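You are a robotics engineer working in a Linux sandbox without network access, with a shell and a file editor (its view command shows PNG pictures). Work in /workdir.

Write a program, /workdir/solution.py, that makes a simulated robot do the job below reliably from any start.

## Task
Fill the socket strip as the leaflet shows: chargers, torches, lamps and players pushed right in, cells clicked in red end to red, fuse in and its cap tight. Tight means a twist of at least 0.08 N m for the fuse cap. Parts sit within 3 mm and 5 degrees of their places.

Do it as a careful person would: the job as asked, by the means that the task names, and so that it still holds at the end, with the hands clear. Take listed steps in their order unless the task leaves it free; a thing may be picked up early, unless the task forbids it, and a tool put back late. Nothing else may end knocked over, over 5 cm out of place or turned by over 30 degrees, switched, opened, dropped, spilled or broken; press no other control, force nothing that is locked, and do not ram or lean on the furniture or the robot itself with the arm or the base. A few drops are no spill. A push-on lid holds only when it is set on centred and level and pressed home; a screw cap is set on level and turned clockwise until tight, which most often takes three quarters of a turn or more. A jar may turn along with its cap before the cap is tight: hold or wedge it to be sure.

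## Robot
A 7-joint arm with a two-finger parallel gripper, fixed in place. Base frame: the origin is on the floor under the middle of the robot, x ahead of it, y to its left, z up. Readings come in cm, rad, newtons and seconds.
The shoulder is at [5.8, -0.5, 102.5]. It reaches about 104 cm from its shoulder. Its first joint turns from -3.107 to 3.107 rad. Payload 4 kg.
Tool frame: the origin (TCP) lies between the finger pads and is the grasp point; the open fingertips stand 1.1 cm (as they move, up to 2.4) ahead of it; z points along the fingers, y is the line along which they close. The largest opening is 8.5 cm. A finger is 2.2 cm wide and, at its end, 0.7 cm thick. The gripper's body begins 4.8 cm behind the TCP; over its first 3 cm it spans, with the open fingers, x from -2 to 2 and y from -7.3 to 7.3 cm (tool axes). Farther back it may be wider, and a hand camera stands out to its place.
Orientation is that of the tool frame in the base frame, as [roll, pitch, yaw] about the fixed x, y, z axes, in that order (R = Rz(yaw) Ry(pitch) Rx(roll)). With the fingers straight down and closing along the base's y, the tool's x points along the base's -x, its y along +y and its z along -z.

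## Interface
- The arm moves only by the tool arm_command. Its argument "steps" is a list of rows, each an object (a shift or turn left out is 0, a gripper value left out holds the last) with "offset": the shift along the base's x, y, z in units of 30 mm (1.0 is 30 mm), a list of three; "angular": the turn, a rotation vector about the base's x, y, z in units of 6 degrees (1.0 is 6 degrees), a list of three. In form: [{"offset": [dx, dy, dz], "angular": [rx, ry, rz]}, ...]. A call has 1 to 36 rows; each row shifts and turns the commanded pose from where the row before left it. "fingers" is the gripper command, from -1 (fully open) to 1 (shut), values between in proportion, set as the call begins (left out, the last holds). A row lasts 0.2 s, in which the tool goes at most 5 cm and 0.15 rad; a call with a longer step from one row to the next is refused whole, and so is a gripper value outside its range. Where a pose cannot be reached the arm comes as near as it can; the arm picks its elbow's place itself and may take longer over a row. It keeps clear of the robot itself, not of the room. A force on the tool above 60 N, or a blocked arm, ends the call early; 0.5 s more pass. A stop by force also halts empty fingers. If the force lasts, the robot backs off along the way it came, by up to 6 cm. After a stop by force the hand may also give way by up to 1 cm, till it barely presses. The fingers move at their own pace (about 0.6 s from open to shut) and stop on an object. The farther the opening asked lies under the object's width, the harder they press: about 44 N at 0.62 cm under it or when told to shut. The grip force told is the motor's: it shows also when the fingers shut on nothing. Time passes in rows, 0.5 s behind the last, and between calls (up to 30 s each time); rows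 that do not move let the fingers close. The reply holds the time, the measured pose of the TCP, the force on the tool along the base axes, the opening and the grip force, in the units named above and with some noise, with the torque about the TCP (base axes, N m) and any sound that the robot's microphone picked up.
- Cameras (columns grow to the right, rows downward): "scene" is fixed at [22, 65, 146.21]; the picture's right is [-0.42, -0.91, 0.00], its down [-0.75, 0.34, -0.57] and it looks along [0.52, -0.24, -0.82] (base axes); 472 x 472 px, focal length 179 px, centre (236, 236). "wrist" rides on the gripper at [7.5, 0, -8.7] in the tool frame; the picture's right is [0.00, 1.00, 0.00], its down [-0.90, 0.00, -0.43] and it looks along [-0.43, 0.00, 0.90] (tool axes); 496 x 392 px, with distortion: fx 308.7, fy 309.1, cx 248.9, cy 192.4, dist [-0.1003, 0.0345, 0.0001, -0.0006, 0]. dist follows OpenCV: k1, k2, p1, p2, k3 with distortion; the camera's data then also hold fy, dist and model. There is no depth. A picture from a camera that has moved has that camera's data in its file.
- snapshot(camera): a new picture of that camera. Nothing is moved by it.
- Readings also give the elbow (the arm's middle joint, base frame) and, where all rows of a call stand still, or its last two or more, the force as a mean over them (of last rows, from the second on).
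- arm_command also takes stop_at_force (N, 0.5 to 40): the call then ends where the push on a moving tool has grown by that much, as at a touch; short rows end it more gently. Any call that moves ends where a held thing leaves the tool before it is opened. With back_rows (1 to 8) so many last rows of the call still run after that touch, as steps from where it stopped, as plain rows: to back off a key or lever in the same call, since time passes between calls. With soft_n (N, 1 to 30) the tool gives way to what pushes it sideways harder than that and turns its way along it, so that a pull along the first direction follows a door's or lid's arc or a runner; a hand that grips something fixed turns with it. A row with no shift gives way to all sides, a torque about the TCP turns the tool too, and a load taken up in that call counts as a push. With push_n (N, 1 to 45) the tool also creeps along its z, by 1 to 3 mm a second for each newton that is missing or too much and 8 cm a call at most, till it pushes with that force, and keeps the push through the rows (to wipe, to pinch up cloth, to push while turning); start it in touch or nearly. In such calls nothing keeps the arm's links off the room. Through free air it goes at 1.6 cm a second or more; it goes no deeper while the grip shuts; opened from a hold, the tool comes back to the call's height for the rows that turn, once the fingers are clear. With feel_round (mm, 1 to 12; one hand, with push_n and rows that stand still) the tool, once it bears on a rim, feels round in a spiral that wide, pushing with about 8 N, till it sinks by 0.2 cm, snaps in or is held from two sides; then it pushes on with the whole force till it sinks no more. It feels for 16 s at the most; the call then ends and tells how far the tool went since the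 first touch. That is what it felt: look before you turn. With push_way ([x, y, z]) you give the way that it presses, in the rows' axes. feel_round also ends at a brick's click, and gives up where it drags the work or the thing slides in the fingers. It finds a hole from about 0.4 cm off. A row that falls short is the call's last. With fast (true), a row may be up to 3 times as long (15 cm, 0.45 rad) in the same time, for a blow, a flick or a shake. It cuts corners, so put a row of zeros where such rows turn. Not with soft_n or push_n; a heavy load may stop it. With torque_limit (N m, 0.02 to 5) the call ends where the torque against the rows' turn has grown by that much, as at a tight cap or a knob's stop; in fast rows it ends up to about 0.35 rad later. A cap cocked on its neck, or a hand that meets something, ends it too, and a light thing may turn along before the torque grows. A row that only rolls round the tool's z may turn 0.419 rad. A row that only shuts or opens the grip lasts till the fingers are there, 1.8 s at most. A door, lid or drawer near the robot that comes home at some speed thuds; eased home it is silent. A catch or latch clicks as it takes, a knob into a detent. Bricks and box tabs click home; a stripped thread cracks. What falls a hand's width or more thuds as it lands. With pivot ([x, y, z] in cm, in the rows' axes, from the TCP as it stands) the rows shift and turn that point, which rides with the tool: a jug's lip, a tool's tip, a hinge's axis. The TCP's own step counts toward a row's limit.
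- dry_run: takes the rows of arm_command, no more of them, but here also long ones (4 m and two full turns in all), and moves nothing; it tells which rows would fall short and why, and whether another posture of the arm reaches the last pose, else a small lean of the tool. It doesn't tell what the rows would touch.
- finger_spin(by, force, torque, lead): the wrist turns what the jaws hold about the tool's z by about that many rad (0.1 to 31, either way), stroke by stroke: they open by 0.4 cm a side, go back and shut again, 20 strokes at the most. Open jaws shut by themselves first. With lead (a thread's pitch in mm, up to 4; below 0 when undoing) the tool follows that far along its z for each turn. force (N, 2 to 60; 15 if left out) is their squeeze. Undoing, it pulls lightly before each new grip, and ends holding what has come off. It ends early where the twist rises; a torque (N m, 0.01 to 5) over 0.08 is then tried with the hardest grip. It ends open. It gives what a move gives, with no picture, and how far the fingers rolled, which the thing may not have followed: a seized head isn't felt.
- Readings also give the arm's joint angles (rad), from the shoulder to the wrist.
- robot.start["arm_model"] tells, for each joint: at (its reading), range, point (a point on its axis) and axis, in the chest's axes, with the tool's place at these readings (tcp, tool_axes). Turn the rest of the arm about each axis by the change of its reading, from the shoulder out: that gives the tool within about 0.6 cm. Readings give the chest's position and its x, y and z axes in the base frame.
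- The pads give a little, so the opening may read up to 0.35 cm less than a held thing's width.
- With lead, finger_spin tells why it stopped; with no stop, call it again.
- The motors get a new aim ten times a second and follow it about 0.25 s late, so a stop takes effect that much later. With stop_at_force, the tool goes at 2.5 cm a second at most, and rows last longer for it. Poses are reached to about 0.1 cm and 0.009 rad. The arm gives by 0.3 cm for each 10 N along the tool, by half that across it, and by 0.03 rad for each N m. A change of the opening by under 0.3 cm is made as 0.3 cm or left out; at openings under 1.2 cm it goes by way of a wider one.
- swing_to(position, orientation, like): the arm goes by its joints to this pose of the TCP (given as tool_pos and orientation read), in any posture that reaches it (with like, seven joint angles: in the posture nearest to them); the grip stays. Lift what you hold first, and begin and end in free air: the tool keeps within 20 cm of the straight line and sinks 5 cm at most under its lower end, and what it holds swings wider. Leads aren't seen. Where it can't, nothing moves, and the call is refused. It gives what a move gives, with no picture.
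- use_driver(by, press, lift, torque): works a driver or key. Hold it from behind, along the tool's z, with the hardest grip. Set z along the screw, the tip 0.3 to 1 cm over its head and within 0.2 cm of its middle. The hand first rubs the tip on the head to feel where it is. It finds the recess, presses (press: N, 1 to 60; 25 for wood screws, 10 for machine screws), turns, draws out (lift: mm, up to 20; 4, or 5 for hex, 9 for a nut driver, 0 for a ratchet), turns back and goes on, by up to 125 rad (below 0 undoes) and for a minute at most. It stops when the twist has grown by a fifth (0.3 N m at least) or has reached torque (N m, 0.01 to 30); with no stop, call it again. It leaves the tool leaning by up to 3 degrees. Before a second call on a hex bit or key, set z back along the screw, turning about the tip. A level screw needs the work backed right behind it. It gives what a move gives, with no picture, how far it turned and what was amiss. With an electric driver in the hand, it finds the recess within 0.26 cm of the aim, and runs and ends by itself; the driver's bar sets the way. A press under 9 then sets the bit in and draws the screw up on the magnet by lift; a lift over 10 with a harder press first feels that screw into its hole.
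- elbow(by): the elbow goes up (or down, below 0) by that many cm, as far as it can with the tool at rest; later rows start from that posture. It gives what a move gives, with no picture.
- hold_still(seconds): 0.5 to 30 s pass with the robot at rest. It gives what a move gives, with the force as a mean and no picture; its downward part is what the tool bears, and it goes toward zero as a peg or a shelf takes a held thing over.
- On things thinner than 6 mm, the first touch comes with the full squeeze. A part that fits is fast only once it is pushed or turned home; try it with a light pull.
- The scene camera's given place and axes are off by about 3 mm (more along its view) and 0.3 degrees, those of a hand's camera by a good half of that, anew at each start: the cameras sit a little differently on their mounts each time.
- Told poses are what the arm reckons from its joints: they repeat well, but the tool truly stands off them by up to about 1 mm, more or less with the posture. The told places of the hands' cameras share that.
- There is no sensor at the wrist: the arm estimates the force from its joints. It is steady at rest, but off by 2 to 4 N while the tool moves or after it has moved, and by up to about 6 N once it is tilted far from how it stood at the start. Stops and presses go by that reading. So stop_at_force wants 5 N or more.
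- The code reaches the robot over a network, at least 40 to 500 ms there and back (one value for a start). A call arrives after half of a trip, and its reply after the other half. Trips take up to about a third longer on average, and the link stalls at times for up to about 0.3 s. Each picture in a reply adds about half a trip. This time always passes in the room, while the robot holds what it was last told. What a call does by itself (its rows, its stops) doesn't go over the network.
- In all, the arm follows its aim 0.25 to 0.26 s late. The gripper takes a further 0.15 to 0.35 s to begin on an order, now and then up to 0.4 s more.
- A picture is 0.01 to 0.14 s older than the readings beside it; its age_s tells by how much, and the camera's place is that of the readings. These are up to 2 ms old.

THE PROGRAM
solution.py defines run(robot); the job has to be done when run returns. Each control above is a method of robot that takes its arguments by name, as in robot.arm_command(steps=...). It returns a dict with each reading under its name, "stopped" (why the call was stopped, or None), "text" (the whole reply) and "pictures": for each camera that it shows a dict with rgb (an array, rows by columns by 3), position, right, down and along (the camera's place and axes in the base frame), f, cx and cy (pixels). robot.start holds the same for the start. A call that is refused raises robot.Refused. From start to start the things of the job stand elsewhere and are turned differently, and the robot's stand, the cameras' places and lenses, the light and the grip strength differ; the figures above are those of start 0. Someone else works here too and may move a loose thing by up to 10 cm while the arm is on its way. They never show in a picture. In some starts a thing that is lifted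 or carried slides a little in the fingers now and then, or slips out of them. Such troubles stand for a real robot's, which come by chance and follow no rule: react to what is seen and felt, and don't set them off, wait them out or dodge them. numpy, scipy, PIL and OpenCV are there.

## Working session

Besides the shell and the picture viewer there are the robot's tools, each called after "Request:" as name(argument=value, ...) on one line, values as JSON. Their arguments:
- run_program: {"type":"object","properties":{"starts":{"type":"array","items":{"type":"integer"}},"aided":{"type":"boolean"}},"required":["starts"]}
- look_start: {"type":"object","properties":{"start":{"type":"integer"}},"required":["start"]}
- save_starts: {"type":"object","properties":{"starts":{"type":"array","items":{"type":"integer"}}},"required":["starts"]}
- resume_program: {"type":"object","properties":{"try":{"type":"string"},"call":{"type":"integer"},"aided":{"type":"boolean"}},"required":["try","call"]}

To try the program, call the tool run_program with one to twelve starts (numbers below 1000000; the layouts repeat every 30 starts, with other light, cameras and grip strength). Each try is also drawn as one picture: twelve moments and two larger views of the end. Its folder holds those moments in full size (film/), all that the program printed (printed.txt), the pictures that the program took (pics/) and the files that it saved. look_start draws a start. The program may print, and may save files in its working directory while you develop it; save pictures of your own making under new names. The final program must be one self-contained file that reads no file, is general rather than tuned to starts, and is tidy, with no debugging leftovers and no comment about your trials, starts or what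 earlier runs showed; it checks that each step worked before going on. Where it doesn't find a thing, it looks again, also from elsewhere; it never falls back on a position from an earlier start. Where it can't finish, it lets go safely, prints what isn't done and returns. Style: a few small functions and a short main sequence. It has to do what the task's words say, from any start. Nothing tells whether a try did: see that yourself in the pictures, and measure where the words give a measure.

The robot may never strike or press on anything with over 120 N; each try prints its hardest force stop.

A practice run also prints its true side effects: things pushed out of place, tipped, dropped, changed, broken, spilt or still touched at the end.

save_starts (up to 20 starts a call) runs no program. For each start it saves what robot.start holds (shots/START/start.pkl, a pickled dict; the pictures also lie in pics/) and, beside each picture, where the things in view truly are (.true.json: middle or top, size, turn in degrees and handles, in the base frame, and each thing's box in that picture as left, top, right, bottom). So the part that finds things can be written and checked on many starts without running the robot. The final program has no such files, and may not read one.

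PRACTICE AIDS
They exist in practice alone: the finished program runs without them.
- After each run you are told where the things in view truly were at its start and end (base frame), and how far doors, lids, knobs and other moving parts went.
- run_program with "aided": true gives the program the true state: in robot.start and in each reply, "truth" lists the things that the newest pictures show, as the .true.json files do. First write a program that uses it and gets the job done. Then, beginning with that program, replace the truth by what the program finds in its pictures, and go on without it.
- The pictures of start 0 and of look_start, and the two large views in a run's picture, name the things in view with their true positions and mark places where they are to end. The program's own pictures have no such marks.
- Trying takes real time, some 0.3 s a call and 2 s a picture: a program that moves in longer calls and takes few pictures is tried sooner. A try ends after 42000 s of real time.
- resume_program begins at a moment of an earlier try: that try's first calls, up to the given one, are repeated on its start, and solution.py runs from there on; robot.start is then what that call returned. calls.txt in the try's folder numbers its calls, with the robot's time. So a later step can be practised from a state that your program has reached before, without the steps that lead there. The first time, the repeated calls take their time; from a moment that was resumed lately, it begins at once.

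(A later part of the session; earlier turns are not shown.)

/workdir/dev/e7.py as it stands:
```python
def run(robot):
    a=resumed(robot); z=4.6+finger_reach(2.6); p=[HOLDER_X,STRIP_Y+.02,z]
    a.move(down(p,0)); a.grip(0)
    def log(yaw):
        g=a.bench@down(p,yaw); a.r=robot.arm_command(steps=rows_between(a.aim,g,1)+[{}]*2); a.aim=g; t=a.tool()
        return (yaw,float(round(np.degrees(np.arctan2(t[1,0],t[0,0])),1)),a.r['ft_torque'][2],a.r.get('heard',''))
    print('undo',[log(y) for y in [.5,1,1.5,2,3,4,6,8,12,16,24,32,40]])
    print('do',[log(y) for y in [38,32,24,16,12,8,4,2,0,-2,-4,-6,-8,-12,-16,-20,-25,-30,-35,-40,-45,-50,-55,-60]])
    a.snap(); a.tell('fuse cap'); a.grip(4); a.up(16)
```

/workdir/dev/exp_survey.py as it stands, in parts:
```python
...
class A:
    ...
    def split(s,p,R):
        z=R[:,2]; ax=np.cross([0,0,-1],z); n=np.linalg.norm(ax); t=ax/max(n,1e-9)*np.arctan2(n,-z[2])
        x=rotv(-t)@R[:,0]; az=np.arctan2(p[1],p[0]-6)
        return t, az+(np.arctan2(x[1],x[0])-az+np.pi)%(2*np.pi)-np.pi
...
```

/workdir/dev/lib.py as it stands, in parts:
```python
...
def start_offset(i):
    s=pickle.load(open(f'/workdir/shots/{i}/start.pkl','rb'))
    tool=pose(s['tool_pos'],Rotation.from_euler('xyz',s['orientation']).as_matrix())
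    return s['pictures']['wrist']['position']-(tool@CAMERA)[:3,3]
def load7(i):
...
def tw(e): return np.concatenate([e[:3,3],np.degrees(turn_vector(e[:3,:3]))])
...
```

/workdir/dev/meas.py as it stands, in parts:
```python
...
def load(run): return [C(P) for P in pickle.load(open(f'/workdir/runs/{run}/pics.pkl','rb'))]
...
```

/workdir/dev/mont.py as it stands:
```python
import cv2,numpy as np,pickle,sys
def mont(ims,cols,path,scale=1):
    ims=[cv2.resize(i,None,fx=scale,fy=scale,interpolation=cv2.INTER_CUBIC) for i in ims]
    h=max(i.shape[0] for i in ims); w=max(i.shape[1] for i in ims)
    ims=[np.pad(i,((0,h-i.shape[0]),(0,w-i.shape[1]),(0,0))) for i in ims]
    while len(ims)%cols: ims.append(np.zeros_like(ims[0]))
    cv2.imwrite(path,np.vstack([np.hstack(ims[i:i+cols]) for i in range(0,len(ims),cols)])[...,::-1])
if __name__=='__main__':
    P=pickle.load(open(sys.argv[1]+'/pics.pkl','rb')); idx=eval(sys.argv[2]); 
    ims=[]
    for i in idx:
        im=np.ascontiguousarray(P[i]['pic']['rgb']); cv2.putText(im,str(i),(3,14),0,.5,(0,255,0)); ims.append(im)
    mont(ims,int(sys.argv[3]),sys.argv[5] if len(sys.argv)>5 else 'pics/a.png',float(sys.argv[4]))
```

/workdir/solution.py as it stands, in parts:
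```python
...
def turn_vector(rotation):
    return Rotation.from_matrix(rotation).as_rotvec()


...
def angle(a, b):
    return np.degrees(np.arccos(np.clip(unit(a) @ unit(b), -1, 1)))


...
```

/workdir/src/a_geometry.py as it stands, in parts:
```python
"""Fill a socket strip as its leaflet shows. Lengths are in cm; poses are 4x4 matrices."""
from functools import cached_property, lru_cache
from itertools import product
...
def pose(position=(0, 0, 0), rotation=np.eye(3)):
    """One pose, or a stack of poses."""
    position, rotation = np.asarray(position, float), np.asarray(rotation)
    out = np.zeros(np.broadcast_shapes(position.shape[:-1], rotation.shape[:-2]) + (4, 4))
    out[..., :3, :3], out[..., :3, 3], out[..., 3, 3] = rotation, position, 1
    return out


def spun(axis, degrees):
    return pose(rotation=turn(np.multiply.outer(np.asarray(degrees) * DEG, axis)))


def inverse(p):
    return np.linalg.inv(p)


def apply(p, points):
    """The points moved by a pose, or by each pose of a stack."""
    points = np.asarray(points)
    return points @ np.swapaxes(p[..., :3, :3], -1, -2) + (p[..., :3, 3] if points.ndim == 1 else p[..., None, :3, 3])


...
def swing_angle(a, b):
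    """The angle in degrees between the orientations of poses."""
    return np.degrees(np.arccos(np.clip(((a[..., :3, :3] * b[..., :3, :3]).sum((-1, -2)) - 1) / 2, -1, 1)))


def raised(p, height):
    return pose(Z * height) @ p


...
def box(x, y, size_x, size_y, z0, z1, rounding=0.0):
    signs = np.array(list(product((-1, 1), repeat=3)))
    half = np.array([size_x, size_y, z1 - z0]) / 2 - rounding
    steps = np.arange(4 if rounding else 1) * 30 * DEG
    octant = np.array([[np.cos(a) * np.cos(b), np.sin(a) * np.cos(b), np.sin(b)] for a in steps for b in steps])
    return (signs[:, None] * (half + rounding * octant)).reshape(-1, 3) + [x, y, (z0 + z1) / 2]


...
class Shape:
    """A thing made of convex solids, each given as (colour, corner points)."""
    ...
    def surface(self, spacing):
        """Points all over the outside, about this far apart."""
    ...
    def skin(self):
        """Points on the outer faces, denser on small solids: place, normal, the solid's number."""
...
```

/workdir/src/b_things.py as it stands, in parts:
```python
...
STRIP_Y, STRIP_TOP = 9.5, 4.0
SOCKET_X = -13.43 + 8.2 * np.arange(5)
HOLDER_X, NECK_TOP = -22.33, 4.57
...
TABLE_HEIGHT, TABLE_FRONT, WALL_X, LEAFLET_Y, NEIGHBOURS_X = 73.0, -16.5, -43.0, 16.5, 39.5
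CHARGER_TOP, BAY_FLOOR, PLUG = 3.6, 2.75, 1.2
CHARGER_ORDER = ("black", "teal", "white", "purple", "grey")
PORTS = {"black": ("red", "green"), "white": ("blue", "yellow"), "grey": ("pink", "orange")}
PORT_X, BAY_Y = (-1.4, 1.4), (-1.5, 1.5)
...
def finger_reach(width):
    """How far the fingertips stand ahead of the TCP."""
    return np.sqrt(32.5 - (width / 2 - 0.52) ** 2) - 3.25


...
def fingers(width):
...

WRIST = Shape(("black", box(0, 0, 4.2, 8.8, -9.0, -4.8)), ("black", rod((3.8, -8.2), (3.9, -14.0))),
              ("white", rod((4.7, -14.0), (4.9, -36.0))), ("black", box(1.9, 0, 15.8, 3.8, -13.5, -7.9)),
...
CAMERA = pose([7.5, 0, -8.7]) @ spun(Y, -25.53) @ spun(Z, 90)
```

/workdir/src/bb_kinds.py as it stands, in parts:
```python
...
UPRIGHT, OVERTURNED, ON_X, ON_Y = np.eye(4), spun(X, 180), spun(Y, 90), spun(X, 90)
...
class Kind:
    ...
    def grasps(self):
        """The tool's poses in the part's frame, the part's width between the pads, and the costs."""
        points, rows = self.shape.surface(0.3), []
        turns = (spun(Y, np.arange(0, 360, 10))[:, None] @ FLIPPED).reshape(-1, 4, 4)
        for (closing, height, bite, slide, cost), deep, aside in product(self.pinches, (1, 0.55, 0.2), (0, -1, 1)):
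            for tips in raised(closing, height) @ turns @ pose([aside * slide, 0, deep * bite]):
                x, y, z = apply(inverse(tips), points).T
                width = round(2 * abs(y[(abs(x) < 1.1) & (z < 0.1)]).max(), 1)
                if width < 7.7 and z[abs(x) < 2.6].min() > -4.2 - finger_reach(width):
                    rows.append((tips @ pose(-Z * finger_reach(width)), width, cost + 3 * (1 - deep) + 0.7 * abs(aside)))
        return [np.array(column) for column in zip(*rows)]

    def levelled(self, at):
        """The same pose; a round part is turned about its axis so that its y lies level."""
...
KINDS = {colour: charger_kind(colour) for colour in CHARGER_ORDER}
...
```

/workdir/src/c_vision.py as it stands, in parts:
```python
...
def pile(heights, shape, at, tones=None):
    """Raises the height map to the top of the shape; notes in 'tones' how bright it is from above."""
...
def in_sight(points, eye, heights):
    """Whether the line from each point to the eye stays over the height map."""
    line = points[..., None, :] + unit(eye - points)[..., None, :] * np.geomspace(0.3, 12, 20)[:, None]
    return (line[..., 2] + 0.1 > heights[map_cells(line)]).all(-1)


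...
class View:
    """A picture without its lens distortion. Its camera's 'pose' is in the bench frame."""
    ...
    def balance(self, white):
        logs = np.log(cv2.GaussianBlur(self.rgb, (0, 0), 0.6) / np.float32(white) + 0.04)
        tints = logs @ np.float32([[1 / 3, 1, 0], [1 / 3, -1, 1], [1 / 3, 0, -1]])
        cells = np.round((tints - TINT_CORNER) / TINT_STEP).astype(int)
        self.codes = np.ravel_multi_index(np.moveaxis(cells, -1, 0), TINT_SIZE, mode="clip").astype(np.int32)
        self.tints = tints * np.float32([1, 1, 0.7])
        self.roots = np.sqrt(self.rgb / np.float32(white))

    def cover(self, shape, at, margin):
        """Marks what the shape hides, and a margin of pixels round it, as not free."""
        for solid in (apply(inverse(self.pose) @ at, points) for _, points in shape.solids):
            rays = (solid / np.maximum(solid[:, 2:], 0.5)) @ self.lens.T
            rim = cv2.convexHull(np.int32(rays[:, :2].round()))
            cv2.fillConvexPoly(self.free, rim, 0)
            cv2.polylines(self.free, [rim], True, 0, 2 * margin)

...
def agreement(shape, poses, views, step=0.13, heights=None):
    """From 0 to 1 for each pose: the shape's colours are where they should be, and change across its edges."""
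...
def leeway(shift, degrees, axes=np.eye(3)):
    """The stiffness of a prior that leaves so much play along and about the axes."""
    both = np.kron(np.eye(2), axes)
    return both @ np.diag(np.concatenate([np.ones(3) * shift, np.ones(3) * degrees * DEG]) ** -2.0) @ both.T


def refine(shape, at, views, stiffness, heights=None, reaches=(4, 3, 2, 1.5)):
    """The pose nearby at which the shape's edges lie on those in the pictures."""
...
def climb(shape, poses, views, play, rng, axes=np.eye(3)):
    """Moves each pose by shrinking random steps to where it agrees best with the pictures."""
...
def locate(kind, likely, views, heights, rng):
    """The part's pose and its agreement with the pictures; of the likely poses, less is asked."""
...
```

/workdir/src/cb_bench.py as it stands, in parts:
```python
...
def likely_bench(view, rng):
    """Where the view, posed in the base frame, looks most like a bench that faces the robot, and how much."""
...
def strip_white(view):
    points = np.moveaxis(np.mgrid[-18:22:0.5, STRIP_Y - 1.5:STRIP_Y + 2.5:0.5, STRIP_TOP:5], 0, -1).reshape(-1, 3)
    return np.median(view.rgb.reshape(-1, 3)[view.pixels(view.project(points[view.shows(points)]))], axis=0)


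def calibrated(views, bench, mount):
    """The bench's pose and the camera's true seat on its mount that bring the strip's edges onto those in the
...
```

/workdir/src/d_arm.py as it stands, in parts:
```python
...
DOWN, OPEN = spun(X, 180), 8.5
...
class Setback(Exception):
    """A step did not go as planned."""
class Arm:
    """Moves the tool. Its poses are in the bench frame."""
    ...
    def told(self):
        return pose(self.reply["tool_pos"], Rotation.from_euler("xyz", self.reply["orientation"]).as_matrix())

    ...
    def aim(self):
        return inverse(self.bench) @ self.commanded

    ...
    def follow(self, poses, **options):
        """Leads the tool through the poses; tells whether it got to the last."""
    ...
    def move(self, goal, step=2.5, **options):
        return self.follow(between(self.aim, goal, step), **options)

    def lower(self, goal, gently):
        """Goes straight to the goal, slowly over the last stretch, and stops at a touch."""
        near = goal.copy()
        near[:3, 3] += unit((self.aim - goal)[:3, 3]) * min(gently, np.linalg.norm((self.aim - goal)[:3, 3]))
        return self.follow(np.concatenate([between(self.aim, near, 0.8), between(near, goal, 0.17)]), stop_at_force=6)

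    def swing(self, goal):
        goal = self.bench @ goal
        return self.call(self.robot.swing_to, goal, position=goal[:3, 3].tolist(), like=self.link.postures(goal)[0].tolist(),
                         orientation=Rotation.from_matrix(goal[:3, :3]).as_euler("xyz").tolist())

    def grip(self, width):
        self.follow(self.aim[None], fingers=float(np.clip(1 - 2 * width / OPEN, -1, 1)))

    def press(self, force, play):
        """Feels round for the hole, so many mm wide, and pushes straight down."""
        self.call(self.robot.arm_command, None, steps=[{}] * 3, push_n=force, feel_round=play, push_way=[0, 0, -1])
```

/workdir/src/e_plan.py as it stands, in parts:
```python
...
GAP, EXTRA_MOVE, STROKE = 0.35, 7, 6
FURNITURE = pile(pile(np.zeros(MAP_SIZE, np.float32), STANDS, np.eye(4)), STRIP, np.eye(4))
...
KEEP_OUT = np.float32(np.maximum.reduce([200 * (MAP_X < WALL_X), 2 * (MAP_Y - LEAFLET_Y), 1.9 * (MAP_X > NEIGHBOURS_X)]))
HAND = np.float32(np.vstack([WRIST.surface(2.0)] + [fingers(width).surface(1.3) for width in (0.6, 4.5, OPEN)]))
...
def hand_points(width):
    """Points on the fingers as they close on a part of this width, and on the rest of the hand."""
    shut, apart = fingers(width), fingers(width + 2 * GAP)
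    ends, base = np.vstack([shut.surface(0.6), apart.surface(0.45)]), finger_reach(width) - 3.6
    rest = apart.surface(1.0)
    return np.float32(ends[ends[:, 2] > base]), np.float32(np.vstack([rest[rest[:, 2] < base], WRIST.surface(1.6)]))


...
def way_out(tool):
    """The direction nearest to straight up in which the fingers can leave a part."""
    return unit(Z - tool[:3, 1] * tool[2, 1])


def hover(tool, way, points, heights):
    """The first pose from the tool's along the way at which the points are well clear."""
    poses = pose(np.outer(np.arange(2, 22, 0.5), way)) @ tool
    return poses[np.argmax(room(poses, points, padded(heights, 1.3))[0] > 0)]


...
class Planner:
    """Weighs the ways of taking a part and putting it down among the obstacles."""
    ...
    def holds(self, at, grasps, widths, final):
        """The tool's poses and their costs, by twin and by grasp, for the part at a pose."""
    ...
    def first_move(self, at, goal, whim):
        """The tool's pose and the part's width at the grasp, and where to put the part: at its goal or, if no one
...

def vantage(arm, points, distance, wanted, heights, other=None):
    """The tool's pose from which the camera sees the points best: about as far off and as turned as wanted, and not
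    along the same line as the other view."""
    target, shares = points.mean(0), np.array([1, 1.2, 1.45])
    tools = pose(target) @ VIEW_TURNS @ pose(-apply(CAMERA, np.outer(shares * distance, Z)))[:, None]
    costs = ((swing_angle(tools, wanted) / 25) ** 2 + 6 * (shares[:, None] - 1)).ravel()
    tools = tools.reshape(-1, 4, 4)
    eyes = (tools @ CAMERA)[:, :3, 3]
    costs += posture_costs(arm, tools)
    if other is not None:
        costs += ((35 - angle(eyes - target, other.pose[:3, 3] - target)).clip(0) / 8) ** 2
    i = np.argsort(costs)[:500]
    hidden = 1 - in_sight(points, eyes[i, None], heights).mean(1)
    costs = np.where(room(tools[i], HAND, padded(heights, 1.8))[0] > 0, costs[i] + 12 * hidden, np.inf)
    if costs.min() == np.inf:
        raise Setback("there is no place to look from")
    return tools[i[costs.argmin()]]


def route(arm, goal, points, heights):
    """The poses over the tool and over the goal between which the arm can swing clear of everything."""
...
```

```bash
cd /workdir && python - <<'E'
exec(open('/workdir/dev/lib.py').read())
R=[]
for i in range(30):
    s=pickle.load(open(f'/workdir/shots/{i}/start.pkl','rb')); v=View(s['pictures']['wrist'])
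    tool=pose(s['tool_pos'],Rotation.from_euler('xyz',s['orientation']).as_matrix())
    R.append([*tw(inverse(tool@CAMERA)@v.told),v.lens[0,0],*v.rgb.shape[:2]])
R=np.array(R); print(R.mean(0),R.std(0),R.min(0),R.max(0),sep='\n')
E
cat > src/f_work.py <<'E'


# ---------------------------------------------------------------- the work

class Part:
    """A part of the job: where it may end, best choice first, where it was last seen, and whether it is in."""

    def __init__(self, name, kind, goals):
        self.name, self.kind, self.goals = name, KINDS[kind], goals
        self.pose, self.done = None, False

    def off_goal(self):
        return np.linalg.norm(apply(self.pose, self.kind.shape.middle) - apply(self.goals[0], self.kind.shape.middle))


class Workcell:
    """The arm, its camera and the parts on the bench."""

    def __init__(self, robot, parts):
        self.robot, self.arm, self.parts, self.rng = robot, Arm(robot), parts, np.random.default_rng(0)
        self.camera_shift = pose((self.arm.told() @ CAMERA)[:3, 3] - robot.start["pictures"]["wrist"]["position"])
        self.mount, self.white = np.eye(4), None
        self.held = self.in_hand = self.held_width = None

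    def ground(self, *without):
        heights = FURNITURE.copy()
        for part in self.parts:
            if part.pose is not None and part is not self.held and part not in without:
                pile(heights, part.kind.shape, part.pose)
        return heights

    def obstacles(self, *without):
        unexplored = all(part.pose is None for part in self.parts)
        return np.maximum(np.maximum(self.ground(*without), KEEP_OUT), 9 * unexplored)

    def carried_points(self):
        if not self.held:
            return HAND
        return np.vstack([*hand_points(self.held_width), np.float32(apply(self.in_hand, self.held.kind.shape.surface(0.7)))])

    def travel(self, goal):
        """Takes the hand to the goal through free air."""
        first, second = route(self.arm, goal, self.carried_points(), self.obstacles())
        for target, go in ((first, self.arm.move), (second, self.arm.swing), (goal, self.arm.move)):
            if not np.allclose(target, self.arm.aim, atol=0.01) and not go(target):
                raise Setback(f"the arm was stopped on its way ({self.arm.reply['stopped']})")

    def look(self):
        view = View(self.robot.snapshot(camera="wrist")["pictures"]["wrist"])
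        view.told = self.camera_shift @ view.told
        view.pose, view.tool = (inverse(self.arm.bench) @ view.told @ end for end in (self.mount, inverse(CAMERA)))
        for shape in (fingers(round(self.arm.width, 1)), PALM):
            view.cover(shape, view.tool, 9 if self.white is None else 4)
        view.balance(strip_white(view) if self.white is None else self.white)
        return view

    def look_at(self, points, distance, wanted, other=None, without=()):
        self.travel(vantage(self.arm, points, distance, wanted, self.obstacles(), self.ground(*without), other))
        return self.look()

    def find_bench(self):
        """Looks down from high up where the scene camera suggests, and then to both sides, till the strip is found."""
        guess, _ = likely_bench(View(self.robot.start["pictures"]["scene"]), self.rng)
        for aside in (0, -30, 30, -60, 60, -90, 90):
            self.arm.bench = spun(Z, np.degrees(np.arctan2(-guess[0, 3], guess[1, 3])) + aside) @ pose([0, 60, TABLE_HEIGHT])
            with suppress(Setback):
                for height in (46, 38):
                    self.arm.swing(pose([0, -3, height]) @ spun(X, 180) @ inverse(CAMERA))
                    view = self.look()
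                    view.pose = view.told
                    self.arm.bench, likeness = likely_bench(view, self.rng)
                    if likeness < 0.3:
                        raise Setback("the strip is not in view")
                return self.calibrate([self.look()])
        raise Setback("the socket strip was not found")

    def calibrate(self, views):
        """Looks at the strip from several sides, to learn where it is and how the camera sits on the hand."""
        for x, yaw, pitch in ((-14, 90, 25), (-10, 170, -10), (8, 90, -10), (4, 10, -10)):
            views.append(self.look_at(np.array([[x, STRIP_Y, STRIP_TOP]]), 24, spun(Z, yaw) @ spun(Y, -pitch) @ DOWN))
        bench, mount, fit = calibrated(views, self.arm.bench, np.eye(4))
        if fit < 0.4:
            raise Setback("the strip does not look as it should")
        self.arm.bench, self.mount, self.white = bench, mount, np.median([strip_white(view) for view in views], axis=0)

    def survey(self):
        """Looks along the whole bench and finds all parts that are not in yet."""
        views = [self.look_at(np.array([[x, -8, 0]]), 37, spun(Z, 90) @ spun(Y, -pitch) @ DOWN)
                 for x, pitch in zip(np.linspace(-30, 33, 8), (30, 10) * 4)]
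        wanted = sorted((part for part in self.parts if not part.done), key=lambda part: -part.kind.shape.radius)
        for part in wanted:
            self.find(part, views)

    def find(self, part, views):
        likely = [*part.kind.seats] if part.pose is None else [part.pose, *part.kind.seats]
        score, at = locate(part.kind, likely, views, self.ground(part), self.rng)
        part.pose = part.kind.levelled(at) if score > FOUND else None
        return score

    def examine(self, part):
        """Takes two close looks at the part; if it is not there, searches the bench for it."""
        for _ in range(3):
            if part.pose is None:
                self.survey()
            if part.pose is not None:
                points, views = apply(part.pose, part.kind.shape.skin[0][::8]), []
                upright = spun(Z, np.degrees(np.arctan2(self.arm.aim[1, 0], self.arm.aim[0, 0]))) @ DOWN
                for roll in (20, -20):
                    views.append(self.look_at(points, 19, upright @ spun(X, roll), views[0] if views else None, [part]))
                before = points.mean(0)
                self.find(part, views)
                if part.pose is not None and np.linalg.norm(apply(part.pose, part.kind.shape.middle) - before) < 4:
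                    return
        raise Setback("it was not found")

    def pick(self, part, tool, width):
        way, shape = way_out(tool), part.kind.shape
        self.travel(hover(tool, way, HAND, self.obstacles()))
        view, ground = self.look(), self.ground(part)
        if agreement(shape, part.pose[None], [view], heights=ground)[0] < STILL_THERE:
            raise Setback("it has been moved")
        self.arm.grip(width + 2 * GAP)
        self.arm.lower(tool, 1.0)
        if np.linalg.norm((self.arm.tool - tool)[:3, 3]) > 0.3:
            raise Setback("the fingers met something on their way down")
        self.arm.grip(0)
        if not -0.5 < self.arm.width - width < 0.3:
            raise Setback(f"the fingers closed to {self.arm.width} cm, not {width} cm")
        self.held, self.in_hand, self.held_width = part, inverse(tool) @ part.pose, width
        self.lift()

    def lift(self):
        self.arm.move(hover(self.arm.aim, Z, self.carried_points(), self.obstacles()), 0.8)
        self.check_hold()

    def check_hold(self):
        if self.arm.width < max(self.held_width - 0.9, 0.2):
            raise Setback("it slipped out of the fingers")

    def let_go(self):
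        """Opens the fingers a little, draws them off, and opens them wide."""
        if self.held:
            self.held.pose = self.arm.tool @ self.in_hand
        self.arm.grip(min(self.arm.width + 2 * GAP + 0.2, OPEN))
        self.held = None
        self.arm.move(hover(self.arm.aim, way_out(self.arm.aim), HAND, self.obstacles()), 1.0)
        self.arm.grip(OPEN)

    def see_hold(self):
        """Measures how the part sits in the fingers."""
        view, shape = self.look(), self.held.kind.shape
        at, axes = view.tool @ self.in_hand, view.tool[:3, :3]
        starts = [at, *climb(shape, np.tile(at, (4, 1, 1)), [view], np.array([0.4, 0, 0.4, 0, 0.15, 0]), self.rng, axes)]
        play = leeway(np.array([0.15, 0.015, 0.15]), np.array([0.4, 3, 0.4]), axes)
        fits = np.array([refine(shape, start, [view], play, reaches=(7, 5, 3, 2)) for start in starts])
        scores = agreement(shape, fits, [view], 0.08) * [1.08, 1, 1, 1, 1]
        self.in_hand = inverse(view.tool) @ fits[scores.argmax()]
        return scores.max()

    def carry(self, place, final):
        """Brings the held part over the place; gives the tool's pose with the part there."""
        planner = Planner(self.arm, self.held.kind, self.obstacles())
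        for _ in range(3):
            tools, costs = planner.holds(place, inverse(self.in_hand)[None], [self.held_width], final)
            if costs.min() == np.inf:
                raise Setback("it cannot be put there as it is held")
            twin = self.held.kind.twins[costs.argmin()]
            over = hover(tools[costs.argmin(), 0], Z, self.carried_points(), planner.heights)
            self.travel(over)
            self.check_hold()
            self.see_hold()
            tool = place @ twin @ inverse(self.in_hand)
            if np.linalg.norm((tool - over)[:2, 3]) < 0.4 and swing_angle(tool, over) < 6:
                break
        self.arm.move(raised(tool, over[2, 3] - tool[2, 3]))
        return tool

    def short_of(self, tool):
        return self.arm.tool[2, 3] - tool[2, 3]

    def put(self, place, final):
        """Lowers the held part into its place, and clicks it in if that is its goal."""
        part, tool = self.held, self.carry(place, final)
        self.arm.heard = ""
        self.arm.lower(tool, 2.6)
        if final and part.kind.push:
            if "snap" not in self.arm.heard:
                self.arm.press(part.kind.push, 4)
            if "snap" not in self.arm.heard:
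                raise Setback("it did not click in")
        else:
            if self.short_of(tool) > 0.5:
                self.arm.press(8, 3)
            if self.short_of(tool) > 0.5:
                raise Setback("it did not go down into its place")
        if final and part.kind is KINDS["cap"]:
            self.screw_on()
        self.let_go()

    def screw_on(self):
        """Turns the cap clockwise, stroke by stroke, till two strokes running end at the torque."""
        axis, start, turned, stops = pose([HOLDER_X, STRIP_Y, 0]), self.arm.aim, 0.0, 0
        while stops < 2:
            if turned > 4 * 360:
                raise Setback("it does not get tight")
            steps = np.linspace(0, 15 * STROKE, 16)[1:]
            stroke = pose(np.outer(turned + steps, -Z * PITCH / 360)) @ axis @ spun(Z, -steps) @ inverse(axis) @ start
            stops = 0 if self.arm.follow(stroke, torque_limit=TORQUE) else stops + 1
            gone = swing_angle(self.arm.tool, start)
            turned += gone
            if stops < 2:
                self.arm.grip(self.held_width + 2 * GAP)
                self.arm.follow(raised(axis @ spun(Z, np.linspace(-gone, 0, 14)) @ inverse(axis) @ start, -turned * PITCH / 360))
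                self.arm.grip(0)

    def fit(self, part):
        """Brings one part to its goal, by way of other places if need be, and starts over after a setback."""
        for attempt in range(8):
            try:
                self.examine(part)
                planner = Planner(self.arm, part.kind, self.obstacles(part))
                tool, width, place = planner.first_move(part.pose, part.goals[0], lambda n: 0 * self.rng.random(n))
                self.pick(part, tool, width)
                final = np.allclose(place, part.goals[0])
                self.put(place, final)
                if final:
                    part.pose, part.done = part.goals[0], True
                    return
            except Setback as setback:
                print(f"{part.name}: {setback}")
                self.let_go()


FOUND, STILL_THERE, PITCH, TORQUE = 0.35, 0.3, 0.15, 0.35


def leaflet():
    """The parts, step by step."""
    sockets = {colour: pose([x, STRIP_Y, STRIP_TOP]) for colour, x in zip(CHARGER_ORDER, SOCKET_X)}
    ports = {colour: sockets[host] @ pose([x, 0, CHARGER_TOP]) for host in PORTS for colour, x in zip(PORTS[host], PORT_X)}
    bays = [sockets[host] @ pose([0, y, BAY_FLOOR + 0.72]) @ ON_X for host in ("teal", "purple") for y in BAY_Y]
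    return [[Part("fuse", "fuse", [pose([HOLDER_X, STRIP_Y, 3.15])])],
            [Part("fuse cap", "cap", [pose([HOLDER_X, STRIP_Y, 4.3])])],
            [Part(f"{colour} charger", colour, [sockets[colour]]) for colour in CHARGER_ORDER],
            [Part("cell", "cell", bays[i:] + bays[:i]) for i in range(4)],
            [Part(name, name.split()[0], [ports[name.split()[0]]]) for name in ("blue player", "green lamp", "red torch")],
            [Part(name, name.split()[0], [ports[name.split()[0]]]) for name in ("orange lamp", "pink player", "yellow torch")]]


def run(robot):
    steps = leaflet()
    cell = Workcell(robot, [part for step in steps for part in step])
    cell.find_bench()
    cell.survey()
    for step in steps:
        for part in step:
            cell.fit(part)
E
python - <<'E'
s=open('/workdir/src/a_geometry.py').read()
s=s.replace("from functools import","from contextlib import suppress\nfrom functools import")
open('/workdir/src/a_geometry.py','w').write(s)
s=open('/workdir/src/b_things.py').read()
s=s.replace('''WRIST = Shape(("black", box(0, 0, 4.2, 8.8, -9.0, -4.8)), ("black",''','''PALM = Shape(("black", box(0, 0, 4.2, 8.8, -9.0, -4.8)))
WRIST = Shape(*PALM.solids, ("black",''')
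open('/workdir/src/b_things.py','w').write(s)
s=open('/workdir/src/e_plan.py').read()
s=s.replace("def vantage(arm, points, distance, wanted, heights, other=None):","def vantage(arm, points, distance, wanted, heights, screens, other):")
s=s.replace("in_sight(points, eyes[i, None], heights)","in_sight(points, eyes[i, None], screens)")
open('/workdir/src/e_plan.py','w').write(s)
s=open('/workdir/src/bb_kinds.py').read()
s=s.replace('''                width = round(2 * abs(y[(abs(x) < 1.1) & (z < 0.1)]).max(), 1)
                if width < 7.7 and z[abs(x) < 2.6].min() > -4.2 - finger_reach(width):''','''                firm, width = (round(2 * abs(y[(abs(x) < 1.1 + rim) & (z < rim)]).max(initial=0), 1) for rim in (-0.15, 0.15))
                if width < min(firm + 0.12, 7.7) and z[abs(x) < 2.6].min() > -4.2 - finger_reach(width):''')
open('/workdir/src/bb_kinds.py','w').write(s)
E
python - <<'E'
exec(open('/workdir/dev/lib.py').read())
for n in ('white','teal','red','green','blue','cell','cap','fuse'):
    t=time.time(); g=KINDS[n].grasps; print(n,len(g[0]),np.unique(g[1],return_counts=True),time.time()-t)
E
```

```text
[ -0.    -0.01  -0.02   0.04  -0.     0.01 308.7  440.   544.  ]
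[0.09 0.08 0.04 0.06 0.07 0.05 0.   0.   0.  ]
[ -0.14  -0.14  -0.1   -0.06  -0.14  -0.11 308.7  440.   544.  ]
[  0.15   0.12   0.05   0.14   0.14   0.11 308.7  440.   544.  ]
white 1296 (array([4.8, 5.2]), array([648, 648])) 0.11479806900024414
teal 1296 (array([5.2, 6.8]), array([648, 648])) 0.139021635055542
red 2934 (array([1.2, 1.3, 2. , 2.1, 6.9]), array([ 250,    8,  438, 1590,  648])) 0.17729854583740234
green 2362 (array([1. , 1.2, 1.8, 2. ]), array([510, 668, 530, 654])) 0.18346500396728516
blue 3222 (array([1.2, 2.5, 6.5]), array([1278, 1296,  648])) 0.19147157669067383
cell 1290 (array([1.4, 4.9]), array([642, 648])) 0.0782318115234375
cap 648 (array([2.6]), array([648])) 0.043694257736206055
fuse 648 (array([0.6]), array([648])) 0.040094852447509766
```

```bash
cd /workdir && ls runs/009_start1/pics | head -8; head -12 runs/009_start1/calls.txt; cat > dev/debug.py <<'E'


# ================= development logging (not part of the final program)
import pickle, time, traceback
np.set_printoptions(precision=2, suppress=True, linewidth=200)
LOG = open("log.txt", "w"); META = []; TRUTH = {}; STATE = {}
_print = print
def log(*a):
    c = STATE.get("cell"); t = c.arm.reply.get("time_s", 0) if c else 0
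    _print("%4.0f" % t, *a, file=LOG); LOG.flush()
def print(*a):
    log("PRINT", *a); _print(*a)
def tw(e): return np.concatenate([e[:3, 3], np.degrees(turn_vector(e[:3, :3]))])
def describe(at):
    return "%s lean %.0f slant %.0f yaw %.0f" % (at[:3, 3], angle(at[:3, 2], -Z), 90 - angle(at[:3, 1], Z), np.degrees(np.arctan2(at[1, 0], at[0, 0])))
def true_err(c, part, at):
    if at is None: return ""
    mid = apply(at, part.kind.shape.middle); key = {"cell": "rechargeable", "fuse cap": "fuse cap"}.get(part.name, part.name.split()[0])
    T = [t for t in TRUTH.get("last") or [] if (t["name"] == "fuse" if part.name == "fuse" else t["name"].startswith(key))]
    s = "at %s tilt %.0f" % (mid, angle(at[:3, 2], Z))
    if not T: return s
    t = min(T, key=lambda t: np.linalg.norm(apply(inverse(c.arm.bench), t["centre"]) - mid))
    return s + " err %s true tilt %d" % (mid - apply(inverse(c.arm.bench), t["centre"]), t["tilt"])
class Spy:
    def __init__(s, robot): s.robot, s.start, s.Refused, s.n = robot, robot.start, robot.Refused, 0
    def __getattr__(s, name):
        def call(**kw):
            r = getattr(s.robot, name)(**kw); s.n += 1
            if r.get("truth") is not None:
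                TRUTH["last"] = r["truth"] + [t for t in TRUTH.get("last") or [] if t["name"] not in [u["name"] for u in r["truth"]]]
            known = ('stopped','text','time_s','tool_pos','orientation','ft_force','ft_torque','width','finger_force','joint angles','elbow','pictures','truth','chest position','chest axes',"joints allow a turn about the tool's z of",'mean force')
            more = {k: v for k, v in r.items() if k not in known and 'stopped' not in k}
            if name != "snapshot" and (r["stopped"] or more or "push_n" in kw or "torque_limit" in kw):
                log("      #%d" % s.n, name, "z %.2f" % (r["tool_pos"][2] - STATE["cell"].arm.bench[2, 3]), "F", r["ft_force"], "Tz", r["ft_torque"][2], "w", r["width"], (r["stopped"] or "")[:70], str(more or "")[:230])
            return r
        return call
def wrap(cls, name, after=None, before=None):
    if not hasattr(cls, name): return
    old = getattr(cls, name)
    def new(self, *a, **k):
        memo = before(self, *a, **k) if before else None; t = time.process_time()
        r = old(self, *a, **k); STATE["cpu"] = time.process_time() - t
        if after: after(self, r, memo, *a, **k)
        return r
    setattr(cls, name, new)
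def saw(c, v, memo, *a):
    META.append(dict(call=c.robot.n, pose=v.pose, tool=v.tool, told=v.told, width=c.arm.width, white=c.white, bench=c.arm.bench, mount=c.mount, truth=TRUTH.get("last"),
                     parts=[(p.name, p.pose, p.done) for p in c.parts], held=c.held and c.held.name, in_hand=c.in_hand)); v.number = len(META) - 1
    pickle.dump(META, open("meta.pkl", "wb"))
wrap(Workcell, "__init__", lambda c, r, m, *a: STATE.update(cell=c))
wrap(Workcell, "look", saw)
wrap(Workcell, "calibrate", lambda c, r, m, *a: log("bench", tw(c.arm.bench), "mount", tw(c.mount), "white", c.white))
wrap(Workcell, "find", lambda c, r, m, part, views: log("  find", part.name, "%.2f" % r, true_err(c, part, part.pose), "views", [v.number for v in views][-2:]))
wrap(Workcell, "fit", None, lambda c, part: log("== FIT", part.name, "#%d" % c.robot.n))
wrap(Workcell, "see_hold", lambda c, r, m: log("  hold %.2f" % r, "moved", np.concatenate([apply(c.in_hand, c.held.kind.shape.middle) - apply(m, c.held.kind.shape.middle), tw(c.in_hand @ inverse(m))[3:]]), "w", c.arm.width, true_err(c, c.held, META[-1]["tool"] @ c.in_hand), "view", len(META) - 1), lambda c: c.in_hand)
wrap(Planner, "first_move", lambda p, r, m, at, goal, *a: log("  plan", describe(r[0]), "w", r[1], "-> goal" if np.allclose(r[2], goal) else "-> %s" % tw(r[2]), "%.1fs" % STATE["cpu"]))
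wrap(Workcell, "carry", lambda c, r, m, *a: log("  put", describe(r)))
_run = run
def run(robot):
    try: _run(Spy(robot))
    except Exception: log(traceback.format_exc()); raise
    log("END cpu %.0f" % time.process_time())
E
cat > dev/build.py <<'E'
import glob,sys
s=''.join(open(f).read() for f in sorted(glob.glob('/workdir/src/*.py')))
for extra in sys.argv[1:]: s+=open(f'/workdir/dev/{extra}.py').read()
open('/workdir/solution.py','w').write(s); compile(s,'solution.py','exec'); print(len(s.splitlines()),'lines')
E
python dev/build.py debug
```

```text
000_scene.json
000_scene.png
000_wrist.json
000_wrist.png
009_wrist.json
009_wrist.png
013_wrist.json
013_wrist.png
1 9.5 s swing_to
2 11.0 s arm_command
3 12.7 s arm_command
4 14.4 s arm_command
5 16.6 s arm_command
6 18.6 s arm_command
7 19.0 s snapshot
8 21.7 s swing_to
9 23.4 s arm_command
10 23.8 s snapshot
11 26.1 s arm_command
12 26.4 s snapshot
1331 lines
```

Request:
run_program(starts=[1], aided=true)

```text
start 1: the program ran to its end; ended at 2383 s after 1038 calls; force stops 0; side effects: none; picture: runs/017_start1/film.png
truly, at the start (base frame, cm): fuse middle [62.9, 11.3, 75.1], turned -45.0 degrees; black usb charger middle [51.7, 34.5, 76.7], turned -45.0 degrees; red usb torch middle [36.0, 38.2, 77.1], turned -45.0 degrees; green usb lamp middle [25.4, 48.8, 77.7], turned -45.0 degrees; teal cell charger middle [66.4, 19.9, 76.9], turned -45.0 degrees; rechargeable cell middle [53.9, 23.5, 74.9], turned -45.0 degrees; rechargeable cell middle [50.7, 20.3, 74.9], turned 135.0 degrees; white usb charger middle [37.0, 49.2, 76.7], turned -45.0 degrees; blue usb player middle [39.6, 34.7, 76.9], turned -45.0 degrees; yellow usb torch middle [23.7, 44.7, 73.8], turned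 117.0 degrees; purple cell charger middle [44.3, 41.9, 76.9], turned -45.0 degrees; rechargeable cell middle [59.8, 17.4, 74.9], turned 135.0 degrees; rechargeable cell middle [56.8, 14.4, 74.9], turned -45.0 degrees; grey usb charger middle [59.1, 27.2, 76.7], turned -45.0 degrees; pink usb player middle [43.1, 31.1, 76.9], turned -45.0 degrees; orange usb lamp middle [32.5, 41.7, 77.7], turned -45.0 degrees
truly, at the end (base frame, cm): black usb charger middle [49.0, 50.7, 77.7], turned -45.0 degrees; red usb torch middle [48.0, 51.7, 83.2], turned -44.0 degrees; green usb lamp middle [21.1, 50.7, 73.6], turned -148.0 degrees; teal cell charger middle [54.7, 45.0, 77.9], turned -45.0 degrees; rechargeable cell middle [53.9, 23.5, 74.9], turned -45.0 degrees; rechargeable cell middle [50.7, 20.3, 74.9], turned 135.0 degrees; white usb charger middle [60.6, 39.1, 77.7], turned -45.0 degrees; blue usb player middle [59.6, 40.1, 83.0], turned 135.0 degrees; yellow usb torch middle [61.7, 38.0, 83.2], turned -45.0 degrees; purple cell charger middle [66.3, 33.4, 77.9], turned -45.0 degrees; rechargeable cell middle [59.8, 17.4, 74.9], turned 135.0 degrees; rechargeable cell middle [56.8, 14.4, 74.9], turned -45.0 degrees; grey usb charger middle [72.2, 27.5, 77.7], turned -45.0 degrees; pink usb player middle [32.5, 63.7, 73.6], turned -135.0 degrees; orange usb lamp middle [73.3, 26.5, 83.8], turned -45.0 degrees; fuse cap middle [10.6, 12.8, 5.9], turned -141.0 degrees
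fuse cap: it does not get tight
fuse cap: it was not found
fuse cap: it has been moved
fuse cap: it has been moved
fuse cap: it has been moved
fuse cap: it has been moved
fuse cap: it has been moved
fuse cap: it has been moved
teal charger: it slipped out of the fingers
cell: there is no way to take it
cell: there is no way to take it
cell: there is no way to take it
cell: there is no way to take it
cell: there is no way to take it
cell: there is no way to take it
cell: there is no way to take it
cell: there is no way to take it
cell: there is no way to take it
cell: there is no way to take it
cell: there is no way to take it
cell: there is no way to take it
cell: there is no way to take it
cell: there is no way to take it
cell: there is no way to take it
cell: there is no way to take it
cell: there is no way to take it
cell: there is no way to take it
cell: there is no way to take it
cell: there is no way to take it
cell: there is no way to take it
cell: there is no way to take it
cell: there is no way to take it
cell: there is no way to take it
cell: there is no way to take it
cell: there is no way to take it
cell: there is no way to take it
cell: there is no way to take it
cell: there is no way to take it
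cell: there is no way to take it
cell: there is no way to take it
cell: there is no way to take it
green lamp: the fingers closed to 0.0 cm, not 1.2 cm
green lamp: the arm was stopped on its way (the arm was blocked (hand on something outside); the commanded pose is now the measured one)
green lamp: there is no free way
green lamp: there is no free way
green lamp: there is no free way
green lamp: there is no free way
green lamp: there is no free way
green lamp: there is no free way
pink player: it did not click in
pink player: there is no way to take it
pink player: there is no free way
pink player: there is no free way
pink player: there is no free way
pink player: there is no free way
pink player: there is no free way
yellow torch: the arm was stopped on its way (the held thing left the tool; the commanded pose is now the measured one)
yellow torch: the arm was stopped on its way (the held thing left the tool; the commanded pose is now the measured one)
yellow torch: there is no free way
```

```bash
cd /workdir && head -70 runs/017_start1/log.txt | cut -c1-260
```

```text
  32 bench [ 51.73  34.59  72.94  -0.    -0.   -44.98] mount [ 0.21 -0.26  0.15  0.1   0.06  0.13] white [174.12 157.9  140.09]
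  63   find teal charger 0.66 at [20.74 -0.01  3.84] tilt 0 err [-0.02  0.02 -0.12] true tilt 0 views [13, 14]
  63   find purple charger 0.78 at [-10.39   0.02   3.86] tilt 1 err [ 0.03  0.1  -0.1 ] true tilt 0 views [13, 14]
  63   find black charger 0.66 at [-0.02  0.03  3.65] tilt 1 err [-0.06  0.12 -0.12] true tilt 0 views [13, 14]
  63   find white charger 0.72 at [-20.71   0.01   3.71] tilt 1 err [ 0.03  0.09 -0.06] true tilt 0 views [13, 14]
  63   find grey charger 0.69 at [10.46 -0.14  3.72] tilt 4 err [ 0.02 -0.12 -0.05] true tilt 0 views [13, 14]
  63   find green lamp 0.60 at [-28.62  -8.5    4.74] tilt 0 err [ 0.05  0.06 -0.02] true tilt 0 views [13, 14]
  63   find orange lamp 0.58 at [-18.63  -8.49   4.74] tilt 0 err [-0.01  0.08 -0.02] true tilt 0 views [13, 14]
  63   find red torch 0.41 at [-13.65  -8.47   4.13] tilt 0 err [ 0.03  0.09 -0.03] true tilt 0 views [13, 14]
  63   find yellow torch 0.59 at [-27.06 -12.24   1.74] tilt 100 err [-0.08  0.42  0.87] true tilt 85 views [13, 14]
  63   find blue player 0.62 at [-8.61 -8.5   3.96] tilt 0 err [ 0.04 -0.   -0.01] true tilt 0 views [13, 14]
  63   find pink player 0.60 at [-3.61 -8.49  3.98] tilt 0 err [0.03 0.08 0.01] true tilt 0 views [13, 14]
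  63   find cell 0.81 at [17.89 -6.39  1.87] tilt 90 err [ 0.03  0.06 -0.09] true tilt 8 views [13, 14]
  63   find cell 0.80 at [17.89 -6.39  1.87] tilt 90 err [ 0.03  0.06 -0.09] true tilt 8 views [13, 14]
  63   find cell 0.80 at [17.89 -6.39  1.87] tilt 90 err [ 0.03  0.06 -0.09] true tilt 8 views [13, 14]
  63   find cell 0.80 at [17.89 -6.39  1.87] tilt 90 err [ 0.03  0.06 -0.09] true tilt 8 views [13, 14]
  63   find fuse cap 0.61 at [ 34.74 -13.67   1.12] tilt 5 err [-0.02  0.07 -0.04] true tilt 0 views [13, 14]
  63   find fuse 0.70 at [24.36 -8.53  2.06] tilt 0 err [-0.    0.05 -0.1 ] true tilt 0 views [13, 14]
  63 == FIT fuse #29
  90   find fuse 0.69 at [24.37 -8.54  2.09] tilt 0 err [ 0.    0.04 -0.07] true tilt 0 views [15, 16]
  90   plan [24.36 -8.54  5.04] lean 0 slant -0 yaw 60 w 0.6 -> goal 0.3s
 109   hold 0.59 moved [-0.   -0.   -0.01  0.01  1.88 -0.  ] w 0.64 at [-22.33   9.5    7.35] tilt 2 err [ 0.03  0.03 -0.01] true tilt 1 view 18
 111   put [-22.36   9.6    7.33] lean 2 slant 0 yaw 105
 120 == FIT fuse cap #48
 132   find fuse cap 0.69 at [ 34.73 -13.68   1.14] tilt 4 err [-0.03  0.07 -0.02] true tilt 0 views [19, 20]
 132   plan [ 34.65 -13.56   3.05] lean 4 slant 4 yaw 30 w 2.6 -> goal 0.3s
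 154   hold 0.63 moved [-0.07 -0.   -0.02 -0.01 -0.48 -0.  ] w 2.65 at [-22.27   9.47   8.41] tilt 0 err [ 0.1   0.01 -0.15] true tilt 1 view 22
 156   put [-22.37   9.53   7.28] lean 0 slant -0 yaw 150
 160       #67 arm_command z 7.57 F [1.3, -0.5, 3.0] Tz 0.0 w 2.65  
 164       #68 arm_command z 7.29 F [0.3, -0.1, -0.5] Tz 0.03 w 3.32  {'heard': 'thud, thud'}
 166       #69 arm_command z 7.33 F [-0.7, 0.9, -1.0] Tz 0.05 w 3.32  {'heard': 'thud'}
 171       #71 arm_command z 7.35 F [0.8, -0.3, -0.5] Tz 0.15 w 0.64  
 184       #75 arm_command z 7.34 F [-0.1, 1.2, -1.9] Tz 0.03 w 0.64  
 195       #79 arm_command z 7.37 F [3.9, -0.2, -0.7] Tz -0.08 w 0.64  
 206       #83 arm_command z 7.37 F [4.0, -1.1, -1.8] Tz 0.07 w 0.64  
 217       #87 arm_command z 7.34 F [4.8, -0.6, 0.5] Tz 0.08 w 0.6  
 229       #91 arm_command z 7.36 F [3.3, -1.5, -1.2] Tz -0.01 w 0.6  
 240       #95 arm_command z 7.35 F [4.6, -1.2, 1.8] Tz 0.09 w 0.6  
 252       #99 arm_command z 7.33 F [4.4, 0.3, -0.6] Tz 0.04 w 0.6  
 263       #103 arm_command z 7.37 F [6.0, -0.5, -0.3] Tz 0.0 w 0.6  
 274       #107 arm_command z 7.37 F [4.2, -0.3, -1.0] Tz 0.06 w 0.6  
 286       #111 arm_command z 7.36 F [7.6, 0.6, -0.3] Tz -0.01 w 0.6  
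 297       #115 arm_command z 7.36 F [7.0, 2.4, -0.8] Tz 0.02 w 0.6  
 308       #119 arm_command z 7.37 F [6.8, -1.2, -0.4] Tz -0.01 w 0.6  
 320       #123 arm_command z 7.39 F [6.4, -1.2, -1.9] Tz 0.03 w 0.6  
 332       #127 arm_command z 7.36 F [6.2, 0.2, -0.4] Tz 0.19 w 0.6  
 344 PRINT fuse cap: it does not get tight
 357   find fuse cap 0.47 at [-9.9   5.07  2.4 ] tilt 94 err [ 3.8  49.56 69.43] true tilt 90 views [23, 24]
 368   find fuse cap 0.55 at [-22.6    9.33   4.33] tilt 23 err [-8.91 53.82 71.36] true tilt 90 views [25, 26]
 381   find fuse cap 0.43 at [-9.19  5.06  2.53] tilt 94 err [ 4.5  49.55 69.57] true tilt 90 views [27, 28]
 381 PRINT fuse cap: it was not found
 400   find fuse cap 0.46 at [-11.53   3.06   7.25] tilt 117 err [ 2.16 47.55 74.28] true tilt 90 views [29, 30]
 413   find fuse cap 0.44 at [-3.66  0.16  6.85] tilt 90 err [10.03 44.66 73.89] true tilt 90 views [31, 32]
 424   find fuse cap 0.49 at [-1.55  1.02  7.72] tilt 102 err [12.15 45.51 74.75] true tilt 90 views [33, 34]
 424   plan [-3.64  1.1   9.01] lean 42 slant -0 yaw 178 w 2.6 -> [ 34.8  -11.2    0.01   0.     0.     0.  ] 10.6s
 443 PRINT fuse cap: it has been moved
 456   find fuse cap 0.50 at [-1.53  0.91  7.69] tilt 102 err [12.17 45.4  74.72] true tilt 90 views [36, 37]
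 456   plan [-3.62  1.    8.99] lean 42 slant -0 yaw 178 w 2.6 -> [ 34.8  -11.2    0.01   0.     0.     0.  ] 9.9s
 474 PRINT fuse cap: it has been moved
 487   find fuse cap 0.50 at [-1.5   0.9   7.71] tilt 102 err [12.19 45.39 74.75] true tilt 90 views [39, 40]
 487   plan [-3.59  1.    9.01] lean 42 slant -0 yaw 177 w 2.6 -> [ 34.8  -11.2    0.01   0.     0.     0.  ] 10.0s
 505 PRINT fuse cap: it has been moved
 518   find fuse cap 0.52 at [-1.48  0.86  7.69] tilt 102 err [12.21 45.36 74.73] true tilt 90 views [42, 43]
 518   plan [-3.57  0.96  9.  ] lean 42 slant -0 yaw 177 w 2.6 -> [ 34.8  -11.2    0.01   0.     0.     0.  ] 11.3s
 537 PRINT fuse cap: it has been moved
 550   find fuse cap 0.52 at [-1.46  0.85  7.7 ] tilt 102 err [12.24 45.34 74.74] true tilt 90 views [45, 46]
 550   plan [-3.54  0.94  9.01] lean 42 slant -0 yaw 178 w 2.6 -> [ 34.8  -11.2    0.01   0.     0.     0.  ] 11.4s
 570 PRINT fuse cap: it has been moved
 583   find fuse cap 0.48 at [-1.44  0.83  7.69] tilt 101 err [12.26 45.32 74.73] true tilt 90 views [48, 49]
 583   plan [-3.52  0.91  9.01] lean 41 slant -0 yaw 178 w 2.6 -> [ 34.8  -11.2    0.01   0.     0.     0.  ] 11.4s
```

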